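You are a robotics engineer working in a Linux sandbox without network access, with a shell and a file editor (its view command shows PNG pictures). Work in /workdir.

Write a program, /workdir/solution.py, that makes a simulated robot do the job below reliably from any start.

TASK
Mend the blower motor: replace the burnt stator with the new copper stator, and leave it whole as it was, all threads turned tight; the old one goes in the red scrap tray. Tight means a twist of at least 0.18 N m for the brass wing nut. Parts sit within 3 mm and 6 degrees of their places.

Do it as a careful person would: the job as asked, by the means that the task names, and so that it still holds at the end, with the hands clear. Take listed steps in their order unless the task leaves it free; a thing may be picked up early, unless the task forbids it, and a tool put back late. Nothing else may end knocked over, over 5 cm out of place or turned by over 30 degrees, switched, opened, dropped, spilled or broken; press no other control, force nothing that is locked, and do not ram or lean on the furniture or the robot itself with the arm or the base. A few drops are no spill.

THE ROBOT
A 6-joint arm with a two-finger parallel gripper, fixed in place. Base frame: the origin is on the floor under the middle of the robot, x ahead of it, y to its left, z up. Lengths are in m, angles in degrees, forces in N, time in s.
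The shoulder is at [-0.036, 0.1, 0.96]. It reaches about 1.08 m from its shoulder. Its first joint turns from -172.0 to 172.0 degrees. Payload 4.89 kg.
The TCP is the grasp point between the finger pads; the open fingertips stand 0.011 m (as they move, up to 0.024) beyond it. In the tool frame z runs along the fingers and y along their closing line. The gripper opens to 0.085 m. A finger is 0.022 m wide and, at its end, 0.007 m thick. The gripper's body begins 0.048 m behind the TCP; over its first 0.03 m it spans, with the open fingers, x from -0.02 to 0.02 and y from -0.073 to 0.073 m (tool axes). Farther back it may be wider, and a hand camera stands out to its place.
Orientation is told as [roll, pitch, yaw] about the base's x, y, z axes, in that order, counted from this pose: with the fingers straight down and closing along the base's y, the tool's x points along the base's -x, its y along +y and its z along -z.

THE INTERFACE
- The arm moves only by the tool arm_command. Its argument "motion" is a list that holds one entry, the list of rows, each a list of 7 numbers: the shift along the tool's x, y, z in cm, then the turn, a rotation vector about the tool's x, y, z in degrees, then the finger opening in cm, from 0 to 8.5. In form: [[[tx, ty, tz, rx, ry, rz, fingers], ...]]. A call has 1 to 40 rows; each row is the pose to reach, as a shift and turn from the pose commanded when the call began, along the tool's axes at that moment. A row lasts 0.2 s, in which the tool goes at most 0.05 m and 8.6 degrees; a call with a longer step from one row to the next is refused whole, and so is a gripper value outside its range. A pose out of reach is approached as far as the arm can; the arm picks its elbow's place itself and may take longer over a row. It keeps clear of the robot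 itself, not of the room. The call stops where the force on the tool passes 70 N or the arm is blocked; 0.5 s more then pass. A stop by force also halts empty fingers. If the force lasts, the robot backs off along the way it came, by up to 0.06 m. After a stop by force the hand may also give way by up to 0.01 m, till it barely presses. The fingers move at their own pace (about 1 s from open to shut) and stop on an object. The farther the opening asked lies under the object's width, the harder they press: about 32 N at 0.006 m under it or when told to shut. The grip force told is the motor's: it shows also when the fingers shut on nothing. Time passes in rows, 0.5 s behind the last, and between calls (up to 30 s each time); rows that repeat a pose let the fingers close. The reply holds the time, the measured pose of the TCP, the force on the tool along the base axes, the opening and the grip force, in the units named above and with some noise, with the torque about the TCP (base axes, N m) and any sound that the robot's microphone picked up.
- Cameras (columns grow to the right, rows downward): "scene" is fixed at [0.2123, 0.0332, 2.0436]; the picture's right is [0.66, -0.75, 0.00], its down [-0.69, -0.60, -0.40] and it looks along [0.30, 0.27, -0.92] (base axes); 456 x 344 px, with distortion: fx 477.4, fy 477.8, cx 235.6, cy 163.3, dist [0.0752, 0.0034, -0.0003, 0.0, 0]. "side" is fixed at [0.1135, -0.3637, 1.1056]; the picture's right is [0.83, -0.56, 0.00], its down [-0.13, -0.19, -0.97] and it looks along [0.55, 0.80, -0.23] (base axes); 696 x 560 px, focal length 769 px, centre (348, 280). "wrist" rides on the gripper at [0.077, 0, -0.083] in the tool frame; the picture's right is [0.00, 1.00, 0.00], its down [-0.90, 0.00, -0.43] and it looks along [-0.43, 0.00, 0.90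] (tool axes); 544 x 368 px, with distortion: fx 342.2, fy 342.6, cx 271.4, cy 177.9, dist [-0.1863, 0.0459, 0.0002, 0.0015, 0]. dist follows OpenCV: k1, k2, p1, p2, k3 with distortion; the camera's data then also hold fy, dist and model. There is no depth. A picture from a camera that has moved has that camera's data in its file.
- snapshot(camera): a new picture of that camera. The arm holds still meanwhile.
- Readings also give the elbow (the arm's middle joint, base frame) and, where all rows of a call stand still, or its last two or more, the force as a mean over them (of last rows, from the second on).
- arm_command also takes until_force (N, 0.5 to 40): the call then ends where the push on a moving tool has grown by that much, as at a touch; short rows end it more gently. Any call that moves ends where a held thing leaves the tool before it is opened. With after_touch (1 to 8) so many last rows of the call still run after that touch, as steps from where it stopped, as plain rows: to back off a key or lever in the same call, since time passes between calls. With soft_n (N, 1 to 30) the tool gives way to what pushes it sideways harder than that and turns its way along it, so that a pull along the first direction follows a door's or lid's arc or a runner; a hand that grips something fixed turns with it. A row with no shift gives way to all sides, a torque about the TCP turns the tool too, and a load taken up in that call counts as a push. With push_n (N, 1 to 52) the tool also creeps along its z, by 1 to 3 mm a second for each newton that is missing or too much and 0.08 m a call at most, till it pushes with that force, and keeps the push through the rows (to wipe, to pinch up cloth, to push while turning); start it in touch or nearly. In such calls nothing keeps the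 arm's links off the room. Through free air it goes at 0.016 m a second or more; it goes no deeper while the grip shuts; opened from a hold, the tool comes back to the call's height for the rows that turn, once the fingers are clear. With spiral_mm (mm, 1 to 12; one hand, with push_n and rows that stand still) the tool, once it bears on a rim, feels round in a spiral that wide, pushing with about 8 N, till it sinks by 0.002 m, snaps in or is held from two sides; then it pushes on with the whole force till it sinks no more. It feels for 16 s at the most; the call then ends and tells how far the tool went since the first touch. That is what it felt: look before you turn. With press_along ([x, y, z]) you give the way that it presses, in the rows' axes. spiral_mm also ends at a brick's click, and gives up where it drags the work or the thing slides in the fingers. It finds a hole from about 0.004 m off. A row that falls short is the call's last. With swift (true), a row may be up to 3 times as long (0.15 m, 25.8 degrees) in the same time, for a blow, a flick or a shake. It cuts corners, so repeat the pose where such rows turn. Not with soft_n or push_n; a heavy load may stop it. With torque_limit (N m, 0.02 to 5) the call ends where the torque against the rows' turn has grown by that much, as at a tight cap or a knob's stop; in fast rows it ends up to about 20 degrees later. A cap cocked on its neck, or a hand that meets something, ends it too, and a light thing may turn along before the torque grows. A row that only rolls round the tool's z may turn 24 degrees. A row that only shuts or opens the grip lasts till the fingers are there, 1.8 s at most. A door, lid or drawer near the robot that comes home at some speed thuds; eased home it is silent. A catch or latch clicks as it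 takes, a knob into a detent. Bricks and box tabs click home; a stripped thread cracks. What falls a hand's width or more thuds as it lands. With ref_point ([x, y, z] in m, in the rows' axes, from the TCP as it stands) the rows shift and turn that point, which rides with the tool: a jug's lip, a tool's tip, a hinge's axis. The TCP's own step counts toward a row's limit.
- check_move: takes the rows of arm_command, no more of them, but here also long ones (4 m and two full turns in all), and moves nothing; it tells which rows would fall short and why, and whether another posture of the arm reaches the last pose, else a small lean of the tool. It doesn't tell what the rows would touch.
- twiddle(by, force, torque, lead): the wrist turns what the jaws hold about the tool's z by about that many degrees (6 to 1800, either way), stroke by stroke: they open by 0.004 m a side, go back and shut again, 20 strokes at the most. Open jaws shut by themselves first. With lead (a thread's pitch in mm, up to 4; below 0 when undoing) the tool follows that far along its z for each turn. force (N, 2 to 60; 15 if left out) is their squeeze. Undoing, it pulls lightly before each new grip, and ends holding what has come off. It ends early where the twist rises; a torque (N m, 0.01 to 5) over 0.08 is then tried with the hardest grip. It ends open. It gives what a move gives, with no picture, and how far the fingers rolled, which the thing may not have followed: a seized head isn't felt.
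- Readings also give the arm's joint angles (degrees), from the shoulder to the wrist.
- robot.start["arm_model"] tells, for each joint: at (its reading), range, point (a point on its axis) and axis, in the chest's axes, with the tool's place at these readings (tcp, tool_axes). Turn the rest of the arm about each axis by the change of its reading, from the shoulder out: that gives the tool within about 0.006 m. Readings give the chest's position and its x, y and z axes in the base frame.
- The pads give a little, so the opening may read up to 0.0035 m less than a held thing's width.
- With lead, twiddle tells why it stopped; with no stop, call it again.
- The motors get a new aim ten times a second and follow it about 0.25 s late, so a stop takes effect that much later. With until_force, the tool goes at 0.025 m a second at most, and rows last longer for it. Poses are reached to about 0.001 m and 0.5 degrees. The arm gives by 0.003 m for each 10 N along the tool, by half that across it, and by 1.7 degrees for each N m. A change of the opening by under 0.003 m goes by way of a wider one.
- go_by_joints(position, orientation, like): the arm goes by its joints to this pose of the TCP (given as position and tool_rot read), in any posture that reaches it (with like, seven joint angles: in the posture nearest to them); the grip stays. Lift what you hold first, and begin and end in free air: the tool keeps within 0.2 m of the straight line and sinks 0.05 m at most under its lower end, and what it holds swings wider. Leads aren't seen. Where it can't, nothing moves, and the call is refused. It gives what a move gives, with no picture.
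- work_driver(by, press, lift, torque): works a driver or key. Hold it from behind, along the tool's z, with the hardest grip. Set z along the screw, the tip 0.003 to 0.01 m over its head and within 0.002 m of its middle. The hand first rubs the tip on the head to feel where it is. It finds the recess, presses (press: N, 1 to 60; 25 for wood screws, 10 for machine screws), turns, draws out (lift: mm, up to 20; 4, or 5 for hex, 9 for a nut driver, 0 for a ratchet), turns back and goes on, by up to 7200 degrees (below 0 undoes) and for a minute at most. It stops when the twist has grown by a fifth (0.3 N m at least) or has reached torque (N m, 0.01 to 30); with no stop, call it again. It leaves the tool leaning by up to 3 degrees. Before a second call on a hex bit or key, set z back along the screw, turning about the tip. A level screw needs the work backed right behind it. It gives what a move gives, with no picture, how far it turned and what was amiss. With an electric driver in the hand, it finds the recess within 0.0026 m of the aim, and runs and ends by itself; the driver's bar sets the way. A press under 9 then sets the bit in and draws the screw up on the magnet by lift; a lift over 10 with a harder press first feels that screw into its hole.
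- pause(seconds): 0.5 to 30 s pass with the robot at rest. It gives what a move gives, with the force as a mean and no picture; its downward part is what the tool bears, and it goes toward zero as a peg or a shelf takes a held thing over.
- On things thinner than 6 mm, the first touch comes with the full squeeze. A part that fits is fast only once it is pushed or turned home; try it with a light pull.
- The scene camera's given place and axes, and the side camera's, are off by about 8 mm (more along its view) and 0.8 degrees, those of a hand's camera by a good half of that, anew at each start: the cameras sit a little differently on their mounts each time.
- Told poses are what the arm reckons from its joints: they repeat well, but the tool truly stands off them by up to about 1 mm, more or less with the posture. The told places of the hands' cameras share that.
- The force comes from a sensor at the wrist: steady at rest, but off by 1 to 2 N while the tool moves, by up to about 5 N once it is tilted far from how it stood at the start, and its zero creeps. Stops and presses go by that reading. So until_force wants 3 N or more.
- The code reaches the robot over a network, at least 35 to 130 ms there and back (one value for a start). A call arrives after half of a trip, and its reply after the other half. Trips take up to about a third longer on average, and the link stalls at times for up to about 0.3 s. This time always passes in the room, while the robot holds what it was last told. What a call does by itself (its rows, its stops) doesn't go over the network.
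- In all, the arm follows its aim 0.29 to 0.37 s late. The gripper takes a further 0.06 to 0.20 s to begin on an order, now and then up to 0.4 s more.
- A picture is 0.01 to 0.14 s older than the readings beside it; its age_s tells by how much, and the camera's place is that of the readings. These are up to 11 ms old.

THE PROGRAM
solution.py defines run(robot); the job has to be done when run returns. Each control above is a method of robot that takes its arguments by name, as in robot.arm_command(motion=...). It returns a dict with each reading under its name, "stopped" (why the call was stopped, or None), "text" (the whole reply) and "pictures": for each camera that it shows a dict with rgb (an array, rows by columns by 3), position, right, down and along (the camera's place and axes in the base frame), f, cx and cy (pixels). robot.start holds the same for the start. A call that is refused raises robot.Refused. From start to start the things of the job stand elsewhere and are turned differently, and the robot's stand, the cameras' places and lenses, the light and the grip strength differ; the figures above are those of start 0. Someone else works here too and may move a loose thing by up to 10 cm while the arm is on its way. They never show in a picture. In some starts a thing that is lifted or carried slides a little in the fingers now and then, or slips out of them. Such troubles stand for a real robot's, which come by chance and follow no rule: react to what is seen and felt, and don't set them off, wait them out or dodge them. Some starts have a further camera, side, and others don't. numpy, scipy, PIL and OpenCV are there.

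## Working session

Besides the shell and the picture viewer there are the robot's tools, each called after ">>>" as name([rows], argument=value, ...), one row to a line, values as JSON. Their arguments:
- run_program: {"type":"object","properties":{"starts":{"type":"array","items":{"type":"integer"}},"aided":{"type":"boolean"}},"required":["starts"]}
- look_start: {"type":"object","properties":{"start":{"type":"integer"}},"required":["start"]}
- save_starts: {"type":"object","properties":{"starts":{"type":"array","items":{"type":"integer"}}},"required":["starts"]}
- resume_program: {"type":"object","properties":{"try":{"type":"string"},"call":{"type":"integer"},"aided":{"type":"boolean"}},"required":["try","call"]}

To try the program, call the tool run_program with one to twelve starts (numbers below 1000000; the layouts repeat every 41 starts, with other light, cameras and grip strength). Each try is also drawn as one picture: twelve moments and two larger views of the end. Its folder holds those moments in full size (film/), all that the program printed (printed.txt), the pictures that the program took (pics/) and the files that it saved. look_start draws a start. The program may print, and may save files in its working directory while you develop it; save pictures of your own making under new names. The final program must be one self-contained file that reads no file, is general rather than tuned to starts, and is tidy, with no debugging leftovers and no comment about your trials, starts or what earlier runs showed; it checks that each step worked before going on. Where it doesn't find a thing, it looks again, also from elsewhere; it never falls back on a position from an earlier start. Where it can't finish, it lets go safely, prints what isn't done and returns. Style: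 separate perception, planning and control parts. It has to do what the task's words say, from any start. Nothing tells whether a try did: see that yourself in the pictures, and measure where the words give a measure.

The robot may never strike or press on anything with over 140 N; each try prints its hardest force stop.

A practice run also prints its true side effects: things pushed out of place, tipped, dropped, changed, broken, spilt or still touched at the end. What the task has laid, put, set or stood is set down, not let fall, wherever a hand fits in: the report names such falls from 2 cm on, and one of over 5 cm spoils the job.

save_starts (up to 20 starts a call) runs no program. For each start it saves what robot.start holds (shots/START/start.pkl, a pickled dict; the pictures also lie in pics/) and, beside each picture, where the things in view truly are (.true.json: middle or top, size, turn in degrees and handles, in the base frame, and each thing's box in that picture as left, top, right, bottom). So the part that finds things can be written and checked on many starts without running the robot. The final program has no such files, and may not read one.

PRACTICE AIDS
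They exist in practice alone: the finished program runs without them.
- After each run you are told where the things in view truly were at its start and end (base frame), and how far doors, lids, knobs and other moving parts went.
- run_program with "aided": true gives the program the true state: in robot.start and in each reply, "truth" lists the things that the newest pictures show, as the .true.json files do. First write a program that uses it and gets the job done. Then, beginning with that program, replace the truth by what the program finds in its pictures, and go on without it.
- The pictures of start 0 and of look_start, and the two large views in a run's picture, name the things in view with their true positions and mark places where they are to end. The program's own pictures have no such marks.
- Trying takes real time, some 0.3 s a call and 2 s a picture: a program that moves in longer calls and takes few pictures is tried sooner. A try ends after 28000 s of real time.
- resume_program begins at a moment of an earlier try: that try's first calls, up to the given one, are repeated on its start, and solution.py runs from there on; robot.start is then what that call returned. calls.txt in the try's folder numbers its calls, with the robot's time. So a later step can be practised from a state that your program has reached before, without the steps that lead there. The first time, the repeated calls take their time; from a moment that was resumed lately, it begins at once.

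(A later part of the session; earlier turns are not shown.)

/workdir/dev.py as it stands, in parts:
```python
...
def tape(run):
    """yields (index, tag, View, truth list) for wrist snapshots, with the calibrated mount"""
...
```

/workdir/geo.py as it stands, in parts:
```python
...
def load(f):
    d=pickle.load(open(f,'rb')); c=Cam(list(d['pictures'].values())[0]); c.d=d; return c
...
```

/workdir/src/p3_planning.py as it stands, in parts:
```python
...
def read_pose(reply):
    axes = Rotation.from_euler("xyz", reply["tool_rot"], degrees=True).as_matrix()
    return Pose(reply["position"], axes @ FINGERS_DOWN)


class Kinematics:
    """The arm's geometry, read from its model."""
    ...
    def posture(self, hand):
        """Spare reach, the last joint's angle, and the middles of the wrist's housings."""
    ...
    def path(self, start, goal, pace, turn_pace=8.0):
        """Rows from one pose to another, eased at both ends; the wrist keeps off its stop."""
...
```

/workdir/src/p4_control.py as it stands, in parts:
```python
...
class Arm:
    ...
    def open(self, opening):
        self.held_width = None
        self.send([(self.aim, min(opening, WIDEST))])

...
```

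>>> run_program(starts=[106,99,123,124,125,126,127,128,129,130,131,132], aided=true)

```text
start 106: the program ran to its end; ended at 1032 s after 547 calls; force stops 0; side effects: none; picture: runs/044_start106/film.png
truly, at the start (base frame, m): new copper stator middle [0.801, 0.398, 0.754], turned -94.0 degrees; motor rotor middle [0.73, 0.53, 0.818], turned -90.0 degrees; motor end shield middle [0.73, 0.53, 0.821], turned -90.0 degrees; brass wing nut middle [0.73, 0.577, 0.837], turned -90.0 degrees; brass wing nut middle [0.73, 0.483, 0.837], turned -90.0 degrees; burnt stator middle [0.73, 0.53, 0.797], turned -90.0 degrees; motor scrap top [0.661, 0.376, 0.739], turned -116.0 degrees
truly, at the end (base frame, m): new copper stator middle [0.73, 0.53, 0.797], turned -90.0 degrees; motor rotor middle [0.73, 0.53, 0.818], turned -90.0 degrees; motor end shield middle [0.73, 0.53, 0.821], turned -90.0 degrees; brass wing nut middle [0.73, 0.577, 0.837], turned 56.0 degrees; brass wing nut middle [0.73, 0.483, 0.837], turned -139.0 degrees; burnt stator middle [0.661, 0.377, 0.758], turned -116.0 degrees; motor scrap top [0.661, 0.376, 0.739], turned -116.0 degrees; blower motor leaflet middle [0.965, 0.556, 0.868], turned -90.0 degrees; red scrap tray middle [0.661, 0.376, 0.749], turned -116.0 degrees; rotor block middle [0.815, 0.695, 0.747], turned -90.0 degrees
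Done: the new stator is in, both nuts are tight and the old stator is in the tray.
calls 547 t 1032.4 cpu 25

start 99: the program ran to its end; ended at 1027 s after 547 calls; force stops 0; side effects: none; picture: runs/044_start99/film.png
truly, at the start (base frame, m): new copper stator middle [0.603, 0.293, 0.754], turned 122.0 degrees; motor rotor middle [0.68, 0.43, 0.818], turned -90.0 degrees; motor end shield middle [0.68, 0.43, 0.821], turned -90.0 degrees; brass wing nut middle [0.68, 0.477, 0.837], turned -90.0 degrees; brass wing nut middle [0.68, 0.383, 0.837], turned -90.0 degrees; burnt stator middle [0.68, 0.43, 0.797], turned -90.0 degrees; motor scrap top [0.737, 0.254, 0.739], turned -97.0 degrees
truly, at the end (base frame, m): new copper stator middle [0.68, 0.43, 0.797], turned 133.0 degrees; motor rotor middle [0.68, 0.43, 0.818], turned -90.0 degrees; motor end shield middle [0.68, 0.43, 0.821], turned -90.0 degrees; brass wing nut middle [0.68, 0.477, 0.837], turned 54.0 degrees; brass wing nut middle [0.68, 0.383, 0.837], turned -141.0 degrees; burnt stator middle [0.737, 0.255, 0.758], turned -126.0 degrees; motor scrap top [0.737, 0.254, 0.739], turned -97.0 degrees; blower motor leaflet middle [0.924, 0.419, 0.868], turned -89.0 degrees; rotor block middle [0.765, 0.595, 0.747], turned -90.0 degrees; red scrap tray middle [0.737, 0.254, 0.749], turned -97.0 degrees
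Done: the new stator is in, both nuts are tight and the old stator is in the tray.
calls 547 t 1026.8 cpu 23

start 123: the program ran to its end; ended at 1028 s after 563 calls; force stops 0; side effects: none; picture: runs/044_start123/film.png
truly, at the start (base frame, m): new copper stator middle [0.73, 0.301, 0.754], turned -39.0 degrees; motor rotor middle [0.68, 0.43, 0.818], turned -90.0 degrees; motor end shield middle [0.68, 0.43, 0.821], turned -90.0 degrees; brass wing nut middle [0.68, 0.477, 0.837], turned -90.0 degrees; brass wing nut middle [0.68, 0.383, 0.837], turned -90.0 degrees; burnt stator middle [0.68, 0.43, 0.797], turned -90.0 degrees; motor scrap top [0.59, 0.155, 0.739], turned -94.0 degrees; red scrap tray middle [0.59, 0.155, 0.749], turned -94.0 degrees
truly, at the end (base frame, m): new copper stator middle [0.68, 0.43, 0.797], turned -2.0 degrees; motor rotor middle [0.68, 0.43, 0.818], turned -90.0 degrees; motor end shield middle [0.68, 0.43, 0.821], turned -90.0 degrees; brass wing nut middle [0.68, 0.477, 0.837], turned 51.0 degrees; brass wing nut middle [0.68, 0.383, 0.837], turned 40.0 degrees; burnt stator middle [0.59, 0.155, 0.758], turned -139.0 degrees; motor scrap top [0.59, 0.155, 0.739], turned -94.0 degrees; blower motor leaflet middle [0.938, 0.429, 0.868], turned -92.0 degrees; rotor block middle [0.765, 0.595, 0.747], turned -90.0 degrees; red scrap tray middle [0.59, 0.155, 0.749], turned -94.0 degrees
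Done: the new stator is in, both nuts are tight and the old stator is in the tray.
calls 563 t 1028.2 cpu 25

start 124: the program ran to its end; ended at 1135 s after 581 calls; force stops 0; side effects: none; picture: runs/044_start124/film.png
truly, at the start (base frame, m): new copper stator middle [0.784, 0.445, 0.754], turned -54.0 degrees; motor rotor middle [0.672, 0.502, 0.818], turned -45.0 degrees; motor end shield middle [0.672, 0.502, 0.821], turned -45.0 degrees; brass wing nut middle [0.639, 0.535, 0.837], turned -45.0 degrees; brass wing nut middle [0.705, 0.469, 0.837], turned -45.0 degrees; burnt stator middle [0.672, 0.502, 0.797], turned -45.0 degrees; motor scrap top [0.732, 0.28, 0.739], turned -59.0 degrees
truly, at the end (base frame, m): new copper stator middle [0.672, 0.502, 0.797], turned -92.0 degrees; motor rotor middle [0.672, 0.502, 0.818], turned -45.0 degrees; motor end shield middle [0.672, 0.502, 0.821], turned -46.0 degrees; brass wing nut middle [0.639, 0.535, 0.837], turned -126.0 degrees; brass wing nut middle [0.705, 0.469, 0.837], turned -141.0 degrees; burnt stator middle [0.733, 0.28, 0.758], turned -44.0 degrees; motor scrap top [0.732, 0.28, 0.739], turned -59.0 degrees; blower motor leaflet middle [0.87, 0.659, 0.868], turned -46.0 degrees; rotor block middle [0.615, 0.679, 0.747], turned -45.0 degrees; red scrap tray middle [0.732, 0.28, 0.749], turned -59.0 degrees
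take the left nut off: the part slipped out of the fingers; starting the step again
fit the new stator: the new stator is not where it was; starting the step again
Done: the new stator is in, both nuts are tight and the old stator is in the tray.
calls 581 t 1134.6 cpu 28

start 125: the program ran to its end; ended at 998 s after 566 calls; force stops 0; side effects: none; picture: runs/044_start125/film.png
truly, at the start (base frame, m): new copper stator middle [0.596, 0.375, 0.754], turned -154.0 degrees; motor rotor middle [0.68, 0.53, 0.818], turned -90.0 degrees; motor end shield middle [0.68, 0.53, 0.821], turned -90.0 degrees; brass wing nut middle [0.68, 0.577, 0.837], turned -90.0 degrees; brass wing nut middle [0.68, 0.483, 0.837], turned -90.0 degrees; burnt stator middle [0.68, 0.53, 0.797], turned -90.0 degrees; motor scrap top [0.672, 0.239, 0.739], turned -89.0 degrees
truly, at the end (base frame, m): new copper stator middle [0.68, 0.53, 0.797], turned -135.0 degrees; motor rotor middle [0.68, 0.53, 0.818], turned -90.0 degrees; motor end shield middle [0.68, 0.53, 0.821], turned -90.0 degrees; brass wing nut middle [0.68, 0.577, 0.837], turned 53.0 degrees; brass wing nut middle [0.68, 0.483, 0.837], turned -139.0 degrees; burnt stator middle [0.672, 0.239, 0.758], turned -119.0 degrees; motor scrap top [0.672, 0.239, 0.739], turned -89.0 degrees; blower motor leaflet middle [0.929, 0.533, 0.868], turned -88.0 degrees; rotor block middle [0.765, 0.695, 0.747], turned -90.0 degrees; red scrap tray middle [0.672, 0.239, 0.749], turned -89.0 degrees
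Done: the new stator is in, both nuts are tight and the old stator is in the tray.
calls 566 t 998.5 cpu 23

start 126: the program ran to its end; ended at 1045 s after 564 calls; force stops 0; side effects: none; picture: runs/044_start126/film.png
truly, at the start (base frame, m): new copper stator middle [0.771, 0.366, 0.754], turned -65.0 degrees; motor rotor middle [0.73, 0.48, 0.818], turned -90.0 degrees; motor end shield middle [0.73, 0.48, 0.821], turned -90.0 degrees; brass wing nut middle [0.73, 0.527, 0.837], turned -90.0 degrees; brass wing nut middle [0.73, 0.433, 0.837], turned -90.0 degrees; burnt stator middle [0.73, 0.48, 0.797], turned -90.0 degrees; motor scrap top [0.695, 0.205, 0.739], turned -117.0 degrees; red lead middle [0.629, -0.155, 0.738]; green lead middle [0.63, -0.015, 0.738]; red plug middle [0.727, -0.129, 0.741], turned -90.0 degrees; green plug middle [0.727, -0.041, 0.741], turned -90.0 degrees; red plug middle [0.727, -0.181, 0.741], turned -90.0 degrees; green plug middle [0.727, 0.011, 0.741], turned -90.0 degrees
truly, at the end (base frame, m): new copper stator middle [0.73, 0.48, 0.797], turned -2.0 degrees; motor rotor middle [0.73, 0.48, 0.818], turned -90.0 degrees; motor end shield middle [0.73, 0.48, 0.821], turned -90.0 degrees; brass wing nut middle [0.73, 0.527, 0.837], turned -133.0 degrees; brass wing nut middle [0.73, 0.433, 0.837], turned 42.0 degrees; burnt stator middle [0.695, 0.205, 0.758], turned -132.0 degrees; motor scrap top [0.695, 0.205, 0.739], turned -117.0 degrees; blower motor leaflet middle [0.969, 0.557, 0.868], turned -90.0 degrees; rotor block middle [0.815, 0.645, 0.747], turned -90.0 degrees; red scrap tray middle [0.695, 0.205, 0.749], turned -117.0 degrees
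fit the end shield: the end shield is not where it was; starting the step again
Done: the new stator is in, both nuts are tight and the old stator is in the tray.
calls 564 t 1045.3 cpu 35

start 127: the program ran to its end; ended at 1092 s after 585 calls; force stops 0; side effects: none; picture: runs/044_start127/film.png
truly, at the start (base frame, m): new copper stator middle [0.743, 0.347, 0.754], turned -145.0 degrees; motor rotor middle [0.68, 0.48, 0.818], turned -90.0 degrees; motor end shield middle [0.68, 0.48, 0.821], turned -90.0 degrees; brass wing nut middle [0.68, 0.527, 0.837], turned -90.0 degrees; brass wing nut middle [0.68, 0.433, 0.837], turned -90.0 degrees; burnt stator middle [0.68, 0.48, 0.797], turned -90.0 degrees; motor scrap top [0.623, 0.196, 0.739], turned -88.0 degrees
truly, at the end (base frame, m): new copper stator middle [0.68, 0.48, 0.797], turned -136.0 degrees; motor rotor middle [0.68, 0.48, 0.818], turned -91.0 degrees; motor end shield middle [0.68, 0.48, 0.821], turned -90.0 degrees; brass wing nut middle [0.68, 0.527, 0.837], turned 53.0 degrees; brass wing nut middle [0.68, 0.433, 0.837], turned -144.0 degrees; burnt stator middle [0.622, 0.197, 0.758], turned -133.0 degrees; motor scrap top [0.623, 0.196, 0.739], turned -88.0 degrees; blower motor leaflet middle [0.936, 0.55, 0.868], turned -88.0 degrees; rotor block middle [0.765, 0.645, 0.747], turned -90.0 degrees; red scrap tray middle [0.623, 0.196, 0.749], turned -88.0 degrees
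take the end shield off: the part slipped out of the fingers; starting the step again
Done: the new stator is in, both nuts are tight and the old stator is in the tray.
calls 585 t 1092.2 cpu 35

start 128: the program ran to its end; ended at 80 s after 101 calls; force stops 0; side effects: none; picture: runs/044_start128/film.png
truly, at the start (base frame, m): new copper stator middle [0.268, -0.771, 0.754], turned -176.0 degrees; motor rotor middle [0.38, -0.73, 0.818], turned 180.0 degrees; motor end shield middle [0.38, -0.73, 0.821], turned 180.0 degrees; brass wing nut middle [0.427, -0.73, 0.837], turned 180.0 degrees; brass wing nut middle [0.333, -0.73, 0.837], turned 180.0 degrees; burnt stator middle [0.38, -0.73, 0.797], turned 180.0 degrees; motor scrap top [0.14, -0.708, 0.739], turned -169.0 degrees; red plug middle [-0.229, -0.727, 0.741], turned 180.0 degrees; green plug middle [-0.141, -0.727, 0.741], turned 180.0 degrees; red plug middle [-0.281, -0.727, 0.741], turned 180.0 degrees; green plug middle [-0.089, -0.727, 0.741], turned 180.0 degrees; red lead middle [-0.255, -0.629, 0.738]; green lead middle [-0.115, -0.63, 0.738]; wiring chart middle [-0.33, -0.993, 0.868], turned 180.0 degrees
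truly, at the end (base frame, m): new copper stator middle [0.268, -0.771, 0.754], turned -176.0 degrees; motor rotor middle [0.38, -0.73, 0.818], turned 180.0 degrees; motor end shield middle [0.38, -0.73, 0.821], turned 180.0 degrees; brass wing nut middle [0.427, -0.73, 0.837], turned 180.0 degrees; brass wing nut middle [0.333, -0.73, 0.837], turned 180.0 degrees; burnt stator middle [0.38, -0.73, 0.797], turned 180.0 degrees; motor scrap top [0.14, -0.708, 0.739], turned -169.0 degrees
Stopping: the motor cannot be found. Not done: find the motor, the tray and the new stator; take the right nut off; take the left nut off; take the end shield off; put the old stator in the tray; fit the new stator; fit the end shield; screw the right nut on; screw the left nut on; tighten the nuts; check the finished work.
calls 101 t 80.0 cpu 5

start 129: the program ran to its end; ended at 1017 s after 554 calls; force stops 0; side effects: none; picture: runs/044_start129/film.png
truly, at the start (base frame, m): new copper stator middle [0.846, 0.337, 0.754], turned -174.0 degrees; motor rotor middle [0.78, 0.48, 0.818], turned -90.0 degrees; motor end shield middle [0.78, 0.48, 0.821], turned -90.0 degrees; brass wing nut middle [0.78, 0.527, 0.837], turned -90.0 degrees; brass wing nut middle [0.78, 0.433, 0.837], turned -90.0 degrees; burnt stator middle [0.78, 0.48, 0.797], turned -90.0 degrees; motor scrap top [0.699, 0.224, 0.739], turned -74.0 degrees
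truly, at the end (base frame, m): new copper stator middle [0.78, 0.48, 0.797], turned -133.0 degrees; motor rotor middle [0.78, 0.48, 0.818], turned -91.0 degrees; motor end shield middle [0.78, 0.48, 0.821], turned -90.0 degrees; brass wing nut middle [0.78, 0.527, 0.837], turned -129.0 degrees; brass wing nut middle [0.78, 0.433, 0.837], turned 37.0 degrees; burnt stator middle [0.699, 0.224, 0.758], turned -135.0 degrees; motor scrap top [0.699, 0.224, 0.739], turned -74.0 degrees; blower motor leaflet middle [1.033, 0.467, 0.868], turned -88.0 degrees; rotor block middle [0.865, 0.645, 0.747], turned -90.0 degrees; red scrap tray middle [0.699, 0.224, 0.749], turned -74.0 degrees
Done: the new stator is in, both nuts are tight and the old stator is in the tray.
calls 554 t 1017.2 cpu 25

start 130: the program ran to its end; ended at 1010 s after 555 calls; force stops 0; side effects: none; picture: runs/044_start130/film.png
truly, at the start (base frame, m): new copper stator middle [0.902, -0.041, 0.754], turned 106.0 degrees; motor rotor middle [0.83, 0.08, 0.818], turned -90.0 degrees; motor end shield middle [0.83, 0.08, 0.821], turned -90.0 degrees; brass wing nut middle [0.83, 0.127, 0.837], turned -90.0 degrees; brass wing nut middle [0.83, 0.033, 0.837], turned -90.0 degrees; burnt stator middle [0.83, 0.08, 0.797], turned -90.0 degrees; motor scrap top [0.751, -0.181, 0.739], turned -79.0 degrees; red scrap tray middle [0.751, -0.181, 0.749], turned -79.0 degrees
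truly, at the end (base frame, m): new copper stator middle [0.83, 0.08, 0.797], turned 89.0 degrees; motor rotor middle [0.83, 0.08, 0.818], turned -89.0 degrees; motor end shield middle [0.83, 0.08, 0.821], turned -90.0 degrees; brass wing nut middle [0.83, 0.127, 0.837], turned 19.0 degrees; brass wing nut middle [0.83, 0.033, 0.837], turned 6.0 degrees; burnt stator middle [0.752, -0.181, 0.758], turned -79.0 degrees; motor scrap top [0.751, -0.181, 0.739], turned -79.0 degrees; blower motor leaflet middle [1.085, 0.046, 0.868], turned -91.0 degrees; rotor block middle [0.915, 0.245, 0.747], turned -90.0 degrees; red scrap tray middle [0.751, -0.181, 0.749], turned -79.0 degrees
Done: the new stator is in, both nuts are tight and the old stator is in the tray.
calls 555 t 1009.6 cpu 24

start 131: the program ran to its end; ended at 1082 s after 563 calls; force stops 0; side effects: none; picture: runs/044_start131/film.png
truly, at the start (base frame, m): new copper stator middle [0.638, 0.518, 0.754], turned -153.0 degrees; motor rotor middle [0.68, 0.63, 0.818], turned -90.0 degrees; motor end shield middle [0.68, 0.63, 0.821], turned -90.0 degrees; brass wing nut middle [0.68, 0.677, 0.837], turned -90.0 degrees; brass wing nut middle [0.68, 0.583, 0.837], turned -90.0 degrees; burnt stator middle [0.68, 0.63, 0.797], turned -90.0 degrees; motor scrap top [0.605, 0.345, 0.739], turned -89.0 degrees
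truly, at the end (base frame, m): new copper stator middle [0.68, 0.63, 0.797], turned -135.0 degrees; motor rotor middle [0.68, 0.63, 0.818], turned -91.0 degrees; motor end shield middle [0.68, 0.63, 0.821], turned -90.0 degrees; brass wing nut middle [0.68, 0.677, 0.837], turned 61.0 degrees; brass wing nut middle [0.68, 0.583, 0.837], turned -131.0 degrees; burnt stator middle [0.605, 0.345, 0.758], turned -119.0 degrees; motor scrap top [0.605, 0.345, 0.739], turned -89.0 degrees; blower motor leaflet middle [0.941, 0.617, 0.868], turned -89.0 degrees; rotor block middle [0.765, 0.795, 0.747], turned -90.0 degrees; red scrap tray middle [0.605, 0.345, 0.749], turned -89.0 degrees
Done: the new stator is in, both nuts are tight and the old stator is in the tray.
calls 563 t 1082.2 cpu 26

start 132: the program ran to its end; ended at 1030 s after 543 calls; force stops 0; side effects: none; picture: runs/044_start132/film.png
truly, at the start (base frame, m): new copper stator middle [0.776, 0.473, 0.754], turned -109.0 degrees; motor rotor middle [0.68, 0.48, 0.818], turned -90.0 degrees; motor end shield middle [0.68, 0.48, 0.821], turned -90.0 degrees; brass wing nut middle [0.68, 0.527, 0.837], turned -90.0 degrees; brass wing nut middle [0.68, 0.433, 0.837], turned -90.0 degrees; burnt stator middle [0.68, 0.48, 0.797], turned -90.0 degrees; motor scrap top [0.609, 0.188, 0.739], turned -84.0 degrees; green lead middle [0.58, -0.015, 0.738]; green plug middle [0.677, 0.011, 0.741], turned -90.0 degrees; green plug middle [0.677, -0.041, 0.741], turned -90.0 degrees; red lead middle [0.579, -0.155, 0.738]; red plug middle [0.677, -0.129, 0.741], turned -90.0 degrees; red scrap tray middle [0.609, 0.188, 0.749], turned -84.0 degrees; red plug middle [0.677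, -0.181, 0.741], turned -90.0 degrees
truly, at the end (base frame, m): new copper stator middle [0.68, 0.48, 0.797], turned -91.0 degrees; motor rotor middle [0.68, 0.48, 0.818], turned -90.0 degrees; motor end shield middle [0.68, 0.48, 0.821], turned -90.0 degrees; brass wing nut middle [0.68, 0.527, 0.837], turned -127.0 degrees; brass wing nut middle [0.68, 0.433, 0.837], turned -136.0 degrees; burnt stator middle [0.608, 0.189, 0.758], turned -129.0 degrees; motor scrap top [0.609, 0.188, 0.739], turned -84.0 degrees; rotor block middle [0.765, 0.645, 0.747], turned -90.0 degrees; blower motor leaflet middle [0.94, 0.405, 0.868], turned -88.0 degrees
Done: the new stator is in, both nuts are tight and the old stator is in the tray.
calls 543 t 1030.2 cpu 24
```

```bash
cd /workdir; cp -r src src_bak11; cut -c1-170 runs/044_start128/log.txt | head -60; ls runs/044_start128/pics | head -20; grep -c turn_by_coils runs/044*/log.txt
```

```text
STEP find the motor, the tray and the new stator call 0 t 0.0
  1 snap scene survey.places_to_search.look_from_above
  2 t1 _p.survey.move 17  -0.199 -0.7469 1.0874 | 0.0 0.0 -0.6 F -0.3 -0.2 0.0 Tz 0.01 w 0.0851 0.0  
  3 t2 _p.survey.move 17  -0.1991 -0.7469 1.0875 | 0.0 0.0 -0.6 F 0.1 -0.4 0.0 Tz 0.01 w 0.0851 0.1  
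  4 t3 _p.survey.move 17  -0.1991 -0.7469 1.0875 | 0.0 0.0 -0.6 F 0.0 -0.2 -0.2 Tz 0.01 w 0.0851 0.0  
  5 snap wrist _p.survey
  6 t4 _p.survey.move 17  -0.1976 -0.747 1.0873 | 0.0 0.0 -0.9 F -0.1 -0.3 0.0 Tz 0.0 w 0.0851 0.1  
  7 t5 _p.survey.move 17  -0.1977 -0.747 1.0873 | 0.0 0.0 -1.0 F -0.5 -0.1 0.1 Tz 0.0 w 0.0851 0.1  
  8 t6 _p.survey.move 17  -0.1977 -0.747 1.0873 | 0.0 0.0 -1.0 F -0.4 -0.2 0.0 Tz 0.01 w 0.0851 0.0  
  9 snap wrist _p.survey
  10 t7 _p.survey.move 17  -0.1977 -0.747 1.0873 | 0.0 0.0 -1.0 F -0.2 -0.5 0.1 Tz 0.0 w 0.0851 0.0  
  11 t8 _p.survey.move 17  -0.1977 -0.747 1.0873 | 0.0 0.0 -1.0 F -0.3 -0.3 -0.1 Tz 0.0 w 0.0851 0.1  
  12 t9 _p.survey.move 17  -0.1977 -0.747 1.0873 | 0.0 0.0 -1.0 F -0.5 -0.3 0.3 Tz -0.01 w 0.0851 0.1  
  13 snap wrist _p.survey
  14 t10 _p.survey.move 32  -0.1977 -0.747 1.0873 | 0.0 0.0 -1.0 F -0.4 -0.4 0.2 Tz 0.0 w 0.0851 0.1  
  15 t11 _p.survey.move 32  -0.1977 -0.747 1.0873 | 0.0 0.0 -1.0 F -0.3 -0.2 0.1 Tz 0.0 w 0.0851 0.1  
  16 t12 _p.survey.move 32  -0.1977 -0.747 1.0873 | 0.0 0.0 -1.0 F -0.1 -0.2 0.2 Tz 0.01 w 0.0851 0.1  
  17 snap wrist _p.survey
  18 snap scene survey.places_to_search.look_from_above
  19 t13 _p.survey.move 17  -0.1977 -0.747 1.0873 | 0.0 0.0 -1.0 F -0.1 -0.2 0.0 Tz 0.0 w 0.0851 0.0  
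  20 t14 _p.survey.move 17  -0.1977 -0.747 1.0873 | 0.0 0.0 -1.0 F -0.2 -0.3 0.2 Tz 0.01 w 0.0851 0.1  
  21 t15 _p.survey.move 17  -0.1977 -0.747 1.0873 | 0.0 0.0 -1.0 F 0.0 -0.3 0.2 Tz 0.01 w 0.0851 0.0  
  22 snap wrist _p.survey
  23 t16 _p.survey.move 17  -0.1977 -0.747 1.0873 | 0.0 0.0 -1.0 F -0.2 -0.2 0.4 Tz 0.0 w 0.0851 0.0  
  24 t17 _p.survey.move 17  -0.1977 -0.747 1.0873 | 0.0 0.0 -1.0 F 0.1 -0.1 0.1 Tz 0.0 w 0.0851 0.1  
  25 t18 _p.survey.move 17  -0.1977 -0.747 1.0873 | 0.0 0.0 -1.0 F -0.3 0.0 0.1 Tz 0.0 w 0.0851 0.1  
  26 snap wrist _p.survey
  27 t20 _p.survey.move 17  -0.1977 -0.747 1.0873 | 0.0 0.0 -1.0 F 0.1 0.1 0.3 Tz -0.01 w 0.0851 0.1  
  28 t21 _p.survey.move 17  -0.1977 -0.747 1.0873 | 0.0 0.0 -1.0 F 0.2 0.0 0.3 Tz -0.01 w 0.0851 0.1  
  29 t22 _p.survey.move 17  -0.1977 -0.747 1.0873 | 0.0 0.0 -1.0 F -0.1 -0.1 0.3 Tz 0.0 w 0.0851 0.0  
  30 snap wrist _p.survey
  31 t23 _p.survey.move 37  -0.1977 -0.747 1.0873 | 0.0 0.0 -1.0 F 0.2 0.0 0.3 Tz 0.0 w 0.0851 0.0  
  32 t24 _p.survey.move 37  -0.1977 -0.747 1.0873 | 0.0 0.0 -1.0 F -0.1 0.0 0.4 Tz 0.0 w 0.0851 0.1  
  33 t25 _p.survey.move 37  -0.1977 -0.747 1.0873 | 0.0 0.0 -1.0 F -0.1 0.0 0.3 Tz 0.0 w 0.0851 0.1  
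  34 snap wrist _p.survey
  35 snap scene survey.places_to_search.look_from_above
  36 t26 _p.survey.move 17  -0.1977 -0.747 1.0873 | 0.0 0.0 -1.0 F 0.0 0.2 0.2 Tz -0.01 w 0.0851 0.0  
  37 t27 _p.survey.move 17  -0.1977 -0.747 1.0873 | 0.0 0.0 -1.0 F -0.1 0.1 0.4 Tz -0.01 w 0.0851 0.0  
  38 t28 _p.survey.move 17  -0.1977 -0.747 1.0873 | 0.0 0.0 -1.0 F 0.1 -0.2 0.2 Tz 0.0 w 0.0851 0.1  
  39 snap wrist _p.survey
  40 t29 _p.survey.move 17  -0.1977 -0.747 1.0873 | 0.0 0.0 -1.0 F 0.1 -0.2 0.1 Tz 0.0 w 0.0851 0.0  
  41 t30 _p.survey.move 17  -0.1977 -0.747 1.0873 | 0.0 0.0 -1.0 F 0.0 -0.1 0.0 Tz 0.0 w 0.0851 0.0  
  42 t31 _p.survey.move 17  -0.1977 -0.747 1.0873 | 0.0 0.0 -1.0 F 0.1 -0.1 0.0 Tz 0.01 w 0.0851 0.1  
  43 snap wrist _p.survey
  44 t32 _p.survey.move 17  -0.1977 -0.747 1.0873 | 0.0 0.0 -1.0 F 0.1 -0.2 0.1 Tz 0.01 w 0.0851 0.2  
  45 t33 _p.survey.move 17  -0.1977 -0.747 1.0873 | 0.0 0.0 -1.0 F -0.1 -0.3 0.0 Tz 0.0 w 0.0851 0.0  
  46 t34 _p.survey.move 17  -0.1977 -0.747 1.0873 | 0.0 0.0 -1.0 F 0.1 -0.2 0.2 Tz 0.01 w 0.0851 0.0  
  47 snap wrist _p.survey
  48 t35 _p.survey.move 24  -0.1977 -0.747 1.0873 | 0.0 0.0 -1.0 F 0.2 0.0 0.2 Tz 0.02 w 0.0851 0.0  
  49 t36 _p.survey.move 24  -0.1977 -0.747 1.0873 | 0.0 0.0 -1.0 F 0.1 -0.1 0.0 Tz 0.02 w 0.0851 0.0  
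  50 t37 _p.survey.move 24  -0.1977 -0.747 1.0873 | 0.0 0.0 -1.0 F -0.1 -0.2 0.2 Tz 0.02 w 0.0851 0.0  
  51 snap wrist _p.survey
  52 snap scene survey.places_to_search.look_from_above
  53 t38 _p.survey.move 17  -0.1977 -0.747 1.0873 | 0.0 0.0 -1.0 F -0.1 -0.1 0.1 Tz 0.02 w 0.0851 0.0  
  54 t39 _p.survey.move 17  -0.1977 -0.747 1.0873 | 0.0 0.0 -1.0 F -0.1 -0.1 0.3 Tz 0.02 w 0.0851 0.0  
  55 t40 _p.survey.move 17  -0.1977 -0.747 1.0873 | 0.0 0.0 -1.0 F -0.1 -0.2 0.2 Tz 0.02 w 0.0851 0.0  
  56 snap wrist _p.survey
  57 t41 _p.survey.move 17  -0.1977 -0.747 1.0873 | 0.0 0.0 -1.0 F 0.0 -0.4 0.3 Tz 0.02 w 0.0851 0.0  
  58 t42 _p.survey.move 17  -0.1977 -0.747 1.0873 | 0.0 0.0 -1.0 F 0.0 -0.2 0.2 Tz 0.02 w 0.0851 0.1  
  59 t43 _p.survey.move 17  -0.1977 -0.747 1.0873 | 0.0 0.0 -1.0 F 0.1 -0.3 0.2 Tz 0.02 w 0.0851 0.1  
000_scene.json
000_scene.png
000_side.json
000_side.png
000_wrist.json
000_wrist.png
001_scene.json
001_scene.png
005_wrist.json
005_wrist.png
010_wrist.json
010_wrist.png
014_wrist.json
014_wrist.png
019_wrist.json
019_wrist.png
020_scene.json
020_scene.png
024_wrist.json
024_wrist.png
runs/044_start106/log.txt:0
runs/044_start123/log.txt:5
runs/044_start124/log.txt:0
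runs/044_start125/log.txt:5
runs/044_start126/log.txt:0
runs/044_start127/log.txt:5
runs/044_start128/log.txt:0
runs/044_start129/log.txt:0
runs/044_start130/log.txt:0
runs/044_start131/log.txt:5
runs/044_start132/log.txt:0
runs/044_start99/log.txt:0
```

View /workdir/runs/044_start128/film.png

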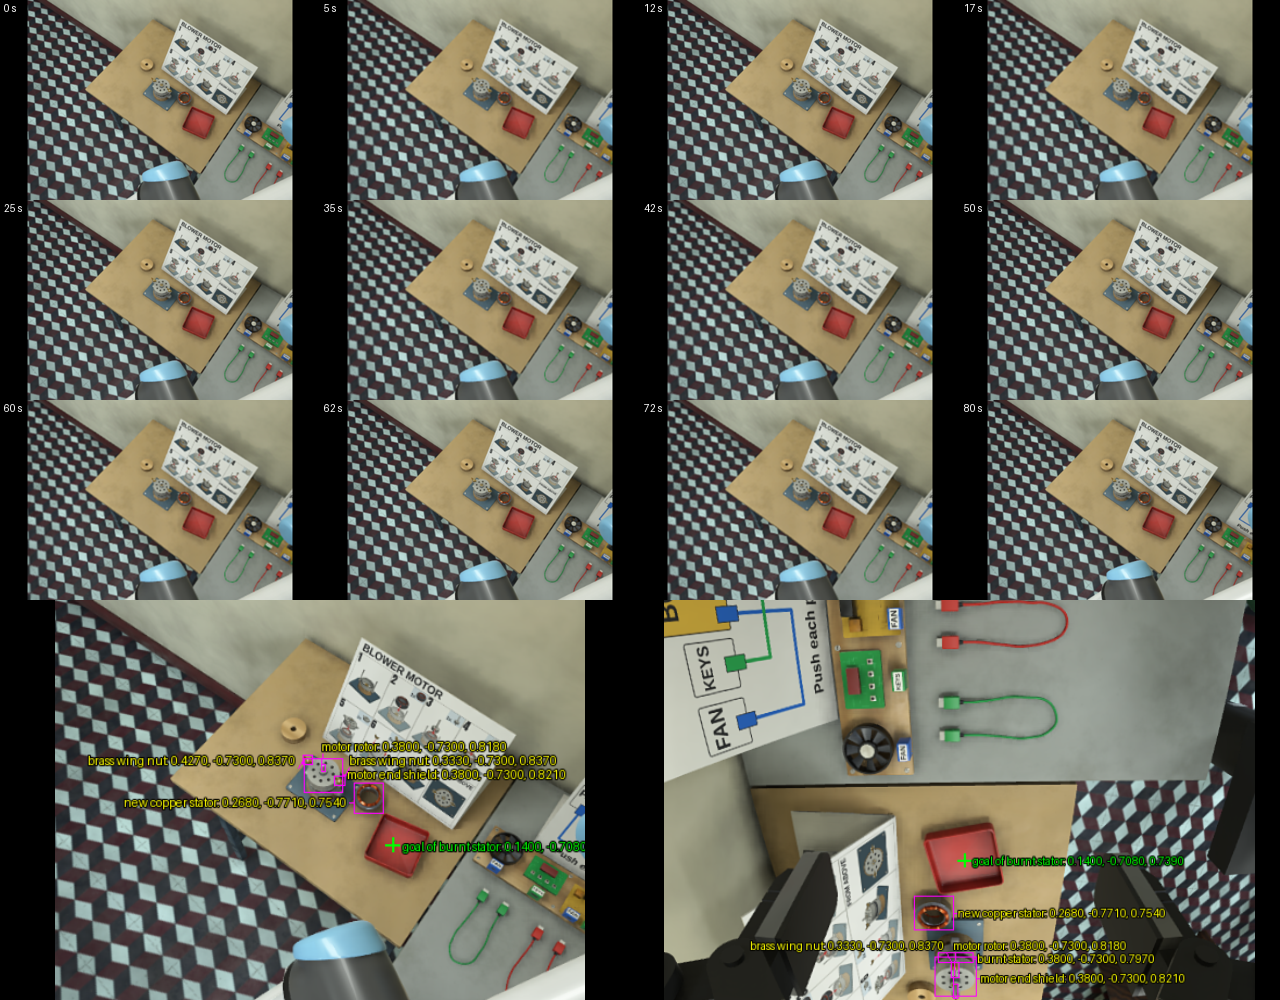

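```bash
cd /workdir; cat > t73.py <<'EOF'
exec(open('dev.py').read())
T=pickle.load(open('runs/044_start128/tape.pkl','rb'))
s=T[0][2]; print({k:v for k,v in s.items() if k not in('pictures','truth','text')}); 
for i in (2,3): print(T[i][2]['text']); print(np.array(T[i][1]['motion'][0])[:3])
K=Kinematics(s); print(K.posture(read_pose(s)), K.base, K.span)
EOF
python3 t73.py; cat > t74.py <<'EOF'
exec(open('dev.py').read())
import os
seen={}
for f in sorted(glob.glob('runs/*/tape.pkl')):
    n=int(f.split('start')[1].split('/')[0])
    if n in seen or os.path.getsize(f)>1e9: continue
    try: s=pickle.load(open(f,'rb'))[0][2]
    except Exception: continue
    if s.get('time_s',1)!=0: continue
    seen[n]=s
for f in glob.glob('shots/*/start.pkl'):
    seen.setdefault(int(f.split('/')[1]),pickle.load(open(f,'rb')))
keep={}
for n,s in sorted(seen.items(),key=lambda x:(x[0]%41,x[0])):
    keep[n]={k:v for k,v in s.items()}
    print(n%41,n,s['position'],s['tool_rot'],s['joint angles'])
pickle.dump(keep,open('v/starts.pkl','wb'))
EOF
python3 t74.py
```

```text
{'stopped': None, 'time_s': 0.0, 'position': [-0.205, -0.7481, 1.0875], 'tool_rot': [0.0, 0.0, -0.1], 'wrist_force': [0.0, 0.0, 0.0], 'torque': [0.0, 0.0, 0.0], 'width': 0.0851, 'finger_force': 0.1, 'joint angles': [-119.2, 44.1, 0.0, 36.5, 80.5, 90.0, -119.1], 'elbow': [-0.0779, -0.261, 1.2649], 'chest position': [0.0002, 0.0002, 0.96], 'chest axes': [[1.0, -0.0004, 0.0], [0.0004, 1.0, 0.0], [0.0, 0.0, 1.0]], 'arm_model': {'at': [-119.19, 44.08, 0.0, 36.48, 80.53, 90.0, -119.13], 'range': [[-170.0, 170.0], [-95.0, 112.0], [0.0, 0.0], [2.0, 164.0], [-66.0, 273.0], [-170.0, 170.0], [-175.0, 175.0]], 'point': [[0.06, 0.0, 0.0], [0.1805, -0.0673, 0.0], [0.1805, -0.0673, 0.0], [-0.0781, -0.2615, 0.3053], [-0.2667, -0.5991,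 0.3696], [-0.1558, -0.6611, 0.3696], [-0.2046, -0.7483, 0.2695]], 'axis': [[0.0, 0.0, 1.0], [0.873, -0.4877, 0.0], [0.0, 0.0, 0.0], [0.873, -0.4877, 0.0], [-0.873, 0.4877, 0.0], [0.4877, 0.873, 0.0005], [0.0002, 0.0005, -1.0]], 'slides': [False, False, False, False, False, False, False], 'tcp': [-0.2046, -0.7482, 0.1275], 'tool_axes': [[-1.0, 0.0011, -0.0002], [0.0011, 1.0, 0.0005], [0.0002, 0.0005, -1.0]]}}
time_s: 1.1
position: [-0.199, -0.7469, 1.0874]
tool_rot: [0.0, 0.0, -0.6]
wrist_force: [-0.3, -0.2, 0.0]
torque: [0.01, -0.06, 0.01]
width: 0.0851
finger_force: 0.0
joint angles: [-118.9, 43.4, 0.0, 37.8, 81.1, 90.0, -118.3]
elbow: [-0.075, -0.2589, 1.269]
out of reach, approached as far as the arm can: row 1 (row 1: the arm would meet the robot's body; short by 0.01 m and 1.0 degrees)
joints allow a turn about the tool's z of: [290.0, -50.0]
chest position: [0.0002, 0.0002, 0.96]
chest axes: [[1.0, 0.0, 0.0], [0.0, 1.0, 0.0], [0.0, 0.0, 1.0]]
[[-1.481   0.3672 -0.0151  0.      0.      1.8465  8.5   ]
 [-4.4432  1.1017 -0.0453  0.      0.      5.5394  8.5   ]
 [-8.1458  2.0197 -0.0831  0.      0.     10.1555  8.5   ]]
time_s: 2.1
position: [-0.1991, -0.7469, 1.0875]
tool_rot: [0.0, 0.0, -0.6]
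wrist_force: [0.1, -0.4, 0.0]
torque: [0.05, -0.01, 0.01]
width: 0.0851
finger_force: 0.1
joint angles: [-118.9, 43.3, 0.0, 37.8, 81.1, 90.0, -118.3]
elbow: [-0.075, -0.2589, 1.269]
out of reach, approached as far as the arm can: row 1 (row 1: the arm would meet the robot's body; short by 0.015 m and 2.0 degrees)
joints allow a turn about the tool's z of: [290.0, -50.0]
chest position: [0.0002, 0.0002, 0.96]
chest axes: [[1.0, 0.0, 0.0], [0.0, 1.0, 0.0], [0.0, 0.0, 1.0]]
[[-1.4612  0.3766 -0.0154  0.      0.      1.8326  8.5   ]
 [-4.3835  1.1299 -0.0462  0.      0.      5.4977  8.5   ]
 [-8.0364  2.0714 -0.0846  0.      0.     10.0792  8.5   ]]
(np.float64(0.04085171873076554), -119.12809030085926, array([[-0.2731, -0.5954,  1.3295],
       [-0.1562, -0.6608,  1.3295],
       [-0.205 , -0.7481,  1.3295]])) [0.0602 0.0002 0.96  ] 0.8170148031932382
0 0 [0.2812, 0.398, 1.0577] [0.0, 0.0, 0.0] [43.8, -6.5, 0.0, 108.6, 102.1, 90.0, 43.8]
0 41 [0.6098, -0.0505, 1.0985] [0.0, -0.1, 0.0] [-19.3, 6.2, 0.0, 90.0, 96.2, 90.0, -19.3]
0 82 [0.1739, 0.4184, 1.0693] [0.0, 0.0, 0.0] [56.8, -10.0, 0.0, 109.8, 99.9, 90.0, 56.8]
0 123 [0.4068, 0.3556, 1.0943] [0.0, 0.0, 0.0] [30.1, -1.4, 0.0, 98.6, 97.1, 90.0, 30.1]
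1 1 [0.6164, 0.0329, 1.0868] [0.0, -0.1, 0.1] [-10.6, 7.1, 0.0, 90.7, 97.9, 90.0, -10.6]
1 42 [0.3897, 0.4591, 1.1055] [0.0, -0.1, 0.0] [40.6, 7.9, 0.0, 87.0, 95.0, 90.0, 40.6]
1 83 [0.3794, 0.3316, 1.1473] [-0.1, 0.0, 0.1] [29.2, -6.9, 0.0, 95.8, 88.8, 90.1, 29.1]
1 124 [0.4199, 0.3922, 1.0674] [0.0, -0.3, 0.3] [33.0, 4.0, 0.0, 97.1, 101.3, 90.2, 32.7]
2 2 [0.5126, 0.3703, 1.047] [0.2, 0.4, 0.0] [25.9, 11.9, 0.0, 90.9, 102.5, 89.6, 25.9]
2 84 [0.2125, 0.5084, 1.0608] [-0.1, 0.0, 0.0] [58.7, 4.1, 0.0, 97.8, 101.8, 90.0, 58.7]
2 125 [0.3364, 0.4944, 1.0704] [0.0, -0.1, -0.1] [47.1, 8.7, 0.0, 91.3, 100.0, 90.0, 47.2]
3 3 [0.4279, 0.2485, 1.1372] [0.1, -0.1, 0.0] [16.5, -9.4, 0.0, 99.4, 90.2, 90.0, 16.5]
3 44 [0.4108, 0.3755, 1.0487] [0.0, -0.1, 0.0] [31.9, 2.1, 0.0, 101.8, 103.9, 90.0, 31.8]
3 85 [0.5555, 0.2131, 1.063] [0.0, 0.0, 0.0] [8.9, 5.2, 0.0, 96.3, 101.5, 90.0, 8.9]
3 126 [0.5507, -0.1055, 1.1029] [0.0, 0.0, 0.0] [-27.6, -0.9, 0.0, 96.7, 95.8, 90.0, -27.6]
4 4 [0.4642, 0.2835, 1.0568] [0.0, 0.0, 0.0] [19.3, -1.0, 0.0, 103.7, 102.7, 90.0, 19.4]
4 45 [0.4219, 0.2848, 1.1135] [0.0, 0.0, 0.0] [21.3, -6.8, 0.0, 100.7, 93.8, 90.0, 21.3]
4 86 [0.1425, 0.4772, 1.1229] [-0.1, 0.1, 0.1] [64.1, -3.5, 0.0, 96.3, 92.7, 90.0, 64.0]
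4 127 [0.3196, 0.3919, 1.057] [0.1, 0.1, 0.1] [39.9, -4.3, 0.0, 106.8, 102.5, 89.9, 39.8]
5 5 [0.3887, -0.2387, 1.1182] [0.0, -0.1, 0.1] [-55.2, -14.8, 0.0, 106.4, 91.6, 90.0, -55.3]
5 87 [0.4976, -0.3122, 1.049] [0.1, 0.0, 0.0] [-49.9, 5.4, 0.0, 98.2, 103.5, 90.0, -49.9]
5 128 [-0.205, -0.7481, 1.0875] [0.0, 0.0, -0.1] [-119.2, 44.1, 0.0, 36.5, 80.5, 90.0, -119.1]
6 6 [0.5607, -0.0069, 1.0447] [0.0, 0.0, 0.0] [-16.3, 0.4, 0.0, 104.1, 104.5, 90.0, -16.3]
6 88 [0.3081, 0.3169, 1.1354] [0.0, 0.0, 0.0] [32.5, -15.3, 0.0, 104.2, 88.9, 90.0, 32.5]
6 129 [0.4445, 0.4538, 1.0795] [0.0, 0.0, 0.0] [36.7, 12.4, 0.0, 85.5, 97.9, 90.0, 36.7]
7 7 [0.5607, 0.008, 1.0613] [0.0, 0.0, 0.0] [-14.6, -0.2, 0.0, 102.2, 102.1, 90.0, -14.6]
7 48 [0.5716, -0.0816, 1.1152] [0.0, 0.0, 0.0] [-24.0, 1.2, 0.0, 92.8, 94.1, 90.0, -24.0]
7 89 [0.4266, -0.3936, 1.0921] [0.2, 0.0, 0.2] [-61.5, 4.4, 0.0, 92.8, 97.0, 89.9, -61.7]
7 130 [0.5145, -0.224, 1.1134] [-0.1, 0.0, 0.0] [-41.5, -0.3, 0.0, 94.7, 94.4, 90.0, -41.6]
8 8 [0.3085, 0.3888, 1.1249] [0.0, 0.0, 0.1] [40.5, -6.8, 0.0, 99.0, 92.2, 90.0, 40.5]
8 49 [0.2644, 0.4258, 1.0605] [0.0, 0.0, 0.0] [47.9, -4.1, 0.0, 106.1, 102.0, 90.1, 47.9]
8 90 [0.5607, 0.017, 1.0444] [-0.1, 0.1, 0.0] [-13.5, 0.5, 0.0, 104.0, 104.4, 90.1, -13.5]
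8 131 [0.2693, 0.3724, 1.1122] [-0.1, -0.1, 0.0] [42.5, -11.6, 0.0, 104.8, 93.2, 90.1, 42.5]
9 9 [0.4339, -0.0762, 1.0559] [0.1, 0.0, 0.0] [-32.1, -17.6, 0.0, 117.5, 99.8, 90.0, -32.1]
9 50 [0.6021, 0.16, 1.1338] [0.1, 0.0, 0.1] [2.7, 7.7, 0.0, 83.1, 90.8, 89.9, 2.6]
9 91 [0.4535, 0.4406, 1.0467] [0.0, 0.0, 0.0] [35.1, 12.6, 0.0, 90.1, 102.7, 90.0, 35.2]
9 132 [0.5605, 0.001, 1.0722] [0.0, 0.1, -0.1] [-15.4, -0.4, 0.0, 100.8, 100.3, 90.0, -15.3]
10 10 [0.2421, 0.4691, 1.1164] [0.0, 0.0, 0.0] [53.3, -0.8, 0.0, 94.7, 93.8, 90.0, 53.3]
10 92 [0.4129, 0.2851, 1.0822] [0.0, 0.0, 0.0] [21.8, -7.3, 0.0, 105.7, 98.4, 90.0, 21.8]
11 11 [0.07, 0.4996, 1.0673] [0.0, 0.0, 0.0] [73.3, -0.4, 0.0, 101.6, 101.1, 90.0, 73.3]
11 52 [0.0649, 0.5257, 1.0477] [0.0, -0.1, -0.1] [74.8, 3.8, 0.0, 100.2, 104.0, 90.1, 74.8]
11 93 [0.2777, 0.3384, 1.0511] [0.0, 0.1, 0.0] [37.8, -14.2, 0.0, 115.8, 101.5, 90.0, 37.8]
12 12 [0.1632, 0.4299, 1.1019] [0.0, 0.0, 0.0] [58.8, -9.4, 0.0, 104.6, 95.2, 90.0, 58.9]
12 94 [0.4774, 0.2636, 1.0584] [0.0, 0.0, 0.0] [16.5, -1.0, 0.0, 103.4, 102.4, 90.0, 16.5]
13 13 [0.5563, -0.1642, 1.0938] [0.0, 0.0, -0.1] [-33.2, 2.2, 0.0, 95.0, 97.2, 90.0, -33.1]
13 95 [0.5312, 0.2417, 1.1073] [0.0, 0.0, 0.0] [12.5, 2.9, 0.0, 92.2, 95.2, 90.0, 12.5]
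14 14 [0.1551, 0.5394, 1.1033] [0.1, 0.0, 0.0] [65.8, 5.5, 0.0, 90.1, 95.6, 89.9, 65.7]
14 55 [0.3614, 0.2901, 1.0752] [0.0, 0.0, 0.0] [25.2, -12.5, 0.0, 110.9, 98.5, 90.0, 25.2]
14 96 [0.5203, 0.2101, 1.1089] [0.0, -0.1, -0.1] [9.2, -0.4, 0.0, 95.4, 95.1, 90.0, 9.2]
15 15 [0.356, -0.4986, 1.0602] [0.0, 0.0, 0.0] [-72.7, 10.8, 0.0, 90.3, 101.0, 90.0, -72.7]
15 56 [0.4077, -0.4519, 1.1262] [0.0, 0.0, -0.1] [-66.0, 8.4, 0.0, 83.4, 91.8, 90.0, -65.9]
15 97 [0.419, -0.4038, 1.1323] [0.1, 0.0, 0.0] [-62.7, 4.3, 0.0, 87.0, 91.2, 90.0, -62.8]
16 16 [0.5347, 0.1669, 1.13] [0.0, 0.0, 0.0] [3.9, -0.9, 0.0, 92.8, 91.9, 90.0, 3.9]
16 57 [0.3653, -0.3842, 1.1159] [0.0, 0.0, 0.0] [-67.4, -2.6, 0.0, 96.5, 93.9, 90.0, -67.4]
16 98 [0.3067, -0.3854, 1.0643] [-0.1, 0.0, 0.0] [-74.4, -6.4, 0.0, 107.6, 101.3, 90.0, -74.4]
17 17 [0.2722, 0.435, 1.1003] [-0.1, -0.1, 0.1] [48.0, -3.3, 0.0, 99.4, 96.1, 90.1, 47.9]
17 99 [0.4203, 0.1372, 1.1497] [0.0, 0.0, 0.0] [0.5, -17.8, 0.0, 103.8, 86.1, 90.0, 0.5]
18 18 [0.0579, 0.4729, 1.1086] [0.0, 0.0, 0.0] [73.8, -5.0, 0.0, 99.8, 94.8, 90.0, 73.9]
18 100 [0.12, 0.4497, 1.1374] [0.0, 0.0, -0.1] [65.2, -7.9, 0.0, 98.1, 90.2, 90.0, 65.3]
19 19 [0.4489, 0.4344, 1.0766] [0.0, 0.0, 0.0] [34.9, 10.8, 0.0, 87.8, 98.7, 90.0, 34.9]
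19 101 [0.3224, 0.2912, 1.1103] [0.0, 0.0, 0.0] [28.0, -16.9, 0.0, 108.9, 92.0, 90.0, 28.0]
20 20 [0.3738, 0.2551, 1.1531] [0.0, 0.0, 0.0] [19.8, -14.9, 0.0, 101.4, 86.4, 90.0, 19.8]
20 102 [0.5595, 0.0418, 1.1215] [0.0, 0.0, -0.1] [-10.7, -1.1, 0.0, 94.2, 93.1, 90.0, -10.6]
21 21 [0.5812, 0.1057, 1.0923] [0.0, -0.1, 0.0] [-3.1, 3.5, 0.0, 93.9, 97.4, 90.0, -3.1]
21 62 [0.3826, 0.3904, 1.0608] [0.0, 0.0, 0.0] [35.1, 0.7, 0.0, 101.4, 102.1, 90.0, 35.1]
21 103 [0.2018, 0.4872, 1.0652] [-0.1, 0.0, 0.0] [58.5, 0.7, 0.0, 100.7, 101.3, 90.0, 58.4]
22 22 [0.3761, 0.2864, 1.1302] [0.0, 0.0, -0.1] [23.9, -11.8, 0.0, 102.3, 90.5, 90.0, 24.0]
22 104 [0.5417, 0.2299, 1.1316] [0.0, -0.1, 0.0] [11.0, 3.3, 0.0, 88.3, 91.7, 90.0, 11.0]
23 23 [0.5985, 0.181, 1.0964] [0.0, 0.0, 0.0] [5.0, 8.4, 0.0, 87.7, 96.1, 90.0, 5.0]
23 105 [0.5596, -0.014, 1.0445] [0.2, 0.1, 0.2] [-17.2, 0.3, 0.0, 104.2, 104.4, 89.9, -17.4]
24 24 [0.5984, 0.1343, 1.1035] [0.0, 0.0, -0.1] [0.1, 6.5, 0.0, 88.9, 95.4, 90.0, 0.1]
24 106 [0.2236, 0.442, 1.0956] [0.0, 0.0, 0.0] [53.1, -5.1, 0.0, 101.8, 96.7, 90.0, 53.2]
25 25 [0.5092, 0.1149, 1.0681] [0.0, 0.0, 0.0] [-2.4, -5.6, 0.0, 106.2, 100.6, 90.0, -2.4]
25 107 [0.2841, 0.3281, 1.1481] [0.0, 0.0, 0.0] [36.0, -16.0, 0.0, 102.9, 86.9, 90.0, 35.9]
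26 26 [0.1311, 0.44, 1.0547] [0.0, 0.0, 0.0] [63.3, -7.8, 0.0, 110.2, 102.5, 90.0, 63.3]
26 108 [0.1592, 0.5101, 1.0816] [0.0, 0.0, 0.0] [64.1, 2.0, 0.0, 97.0, 99.0, 90.0, 64.1]
27 27 [0.4432, 0.3339, 1.0648] [0.0, 0.1, 0.0] [25.8, 0.8, 0.0, 100.6, 101.4, 90.0, 25.8]
27 68 [0.4796, 0.1923, 1.0615] [0.0, 0.0, 0.0] [7.8, -5.7, 0.0, 107.4, 101.6, 90.0, 7.7]
27 109 [0.3928, 0.4468, 1.0909] [0.0, 0.0, 0.0] [39.4, 7.0, 0.0, 90.1, 97.1, 90.0, 39.4]
28 28 [0.5015, -0.283, 1.0949] [0.0, 0.0, 0.0] [-47.5, 2.4, 0.0, 94.5, 96.9, 90.0, -47.5]
28 110 [0.0453, -0.5585, 1.0554] [0.0, 0.0, 0.0] [-105.4, 8.0, 0.0, 94.3, 102.3, 90.0, -105.4]
29 29 [0.4992, 0.2212, 1.0861] [-0.1, -0.1, 0.0] [11.0, -2.0, 0.0, 100.3, 98.4, 90.1, 11.0]
29 70 [0.3249, 0.2984, 1.1407] [0.1, 0.0, -0.1] [28.7, -15.9, 0.0, 103.9, 88.0, 89.9, 28.8]
29 111 [0.1793, 0.4104, 1.1467] [0.0, 0.0, 0.0] [55.5, -11.6, 0.0, 99.8, 88.2, 90.0, 55.6]
```

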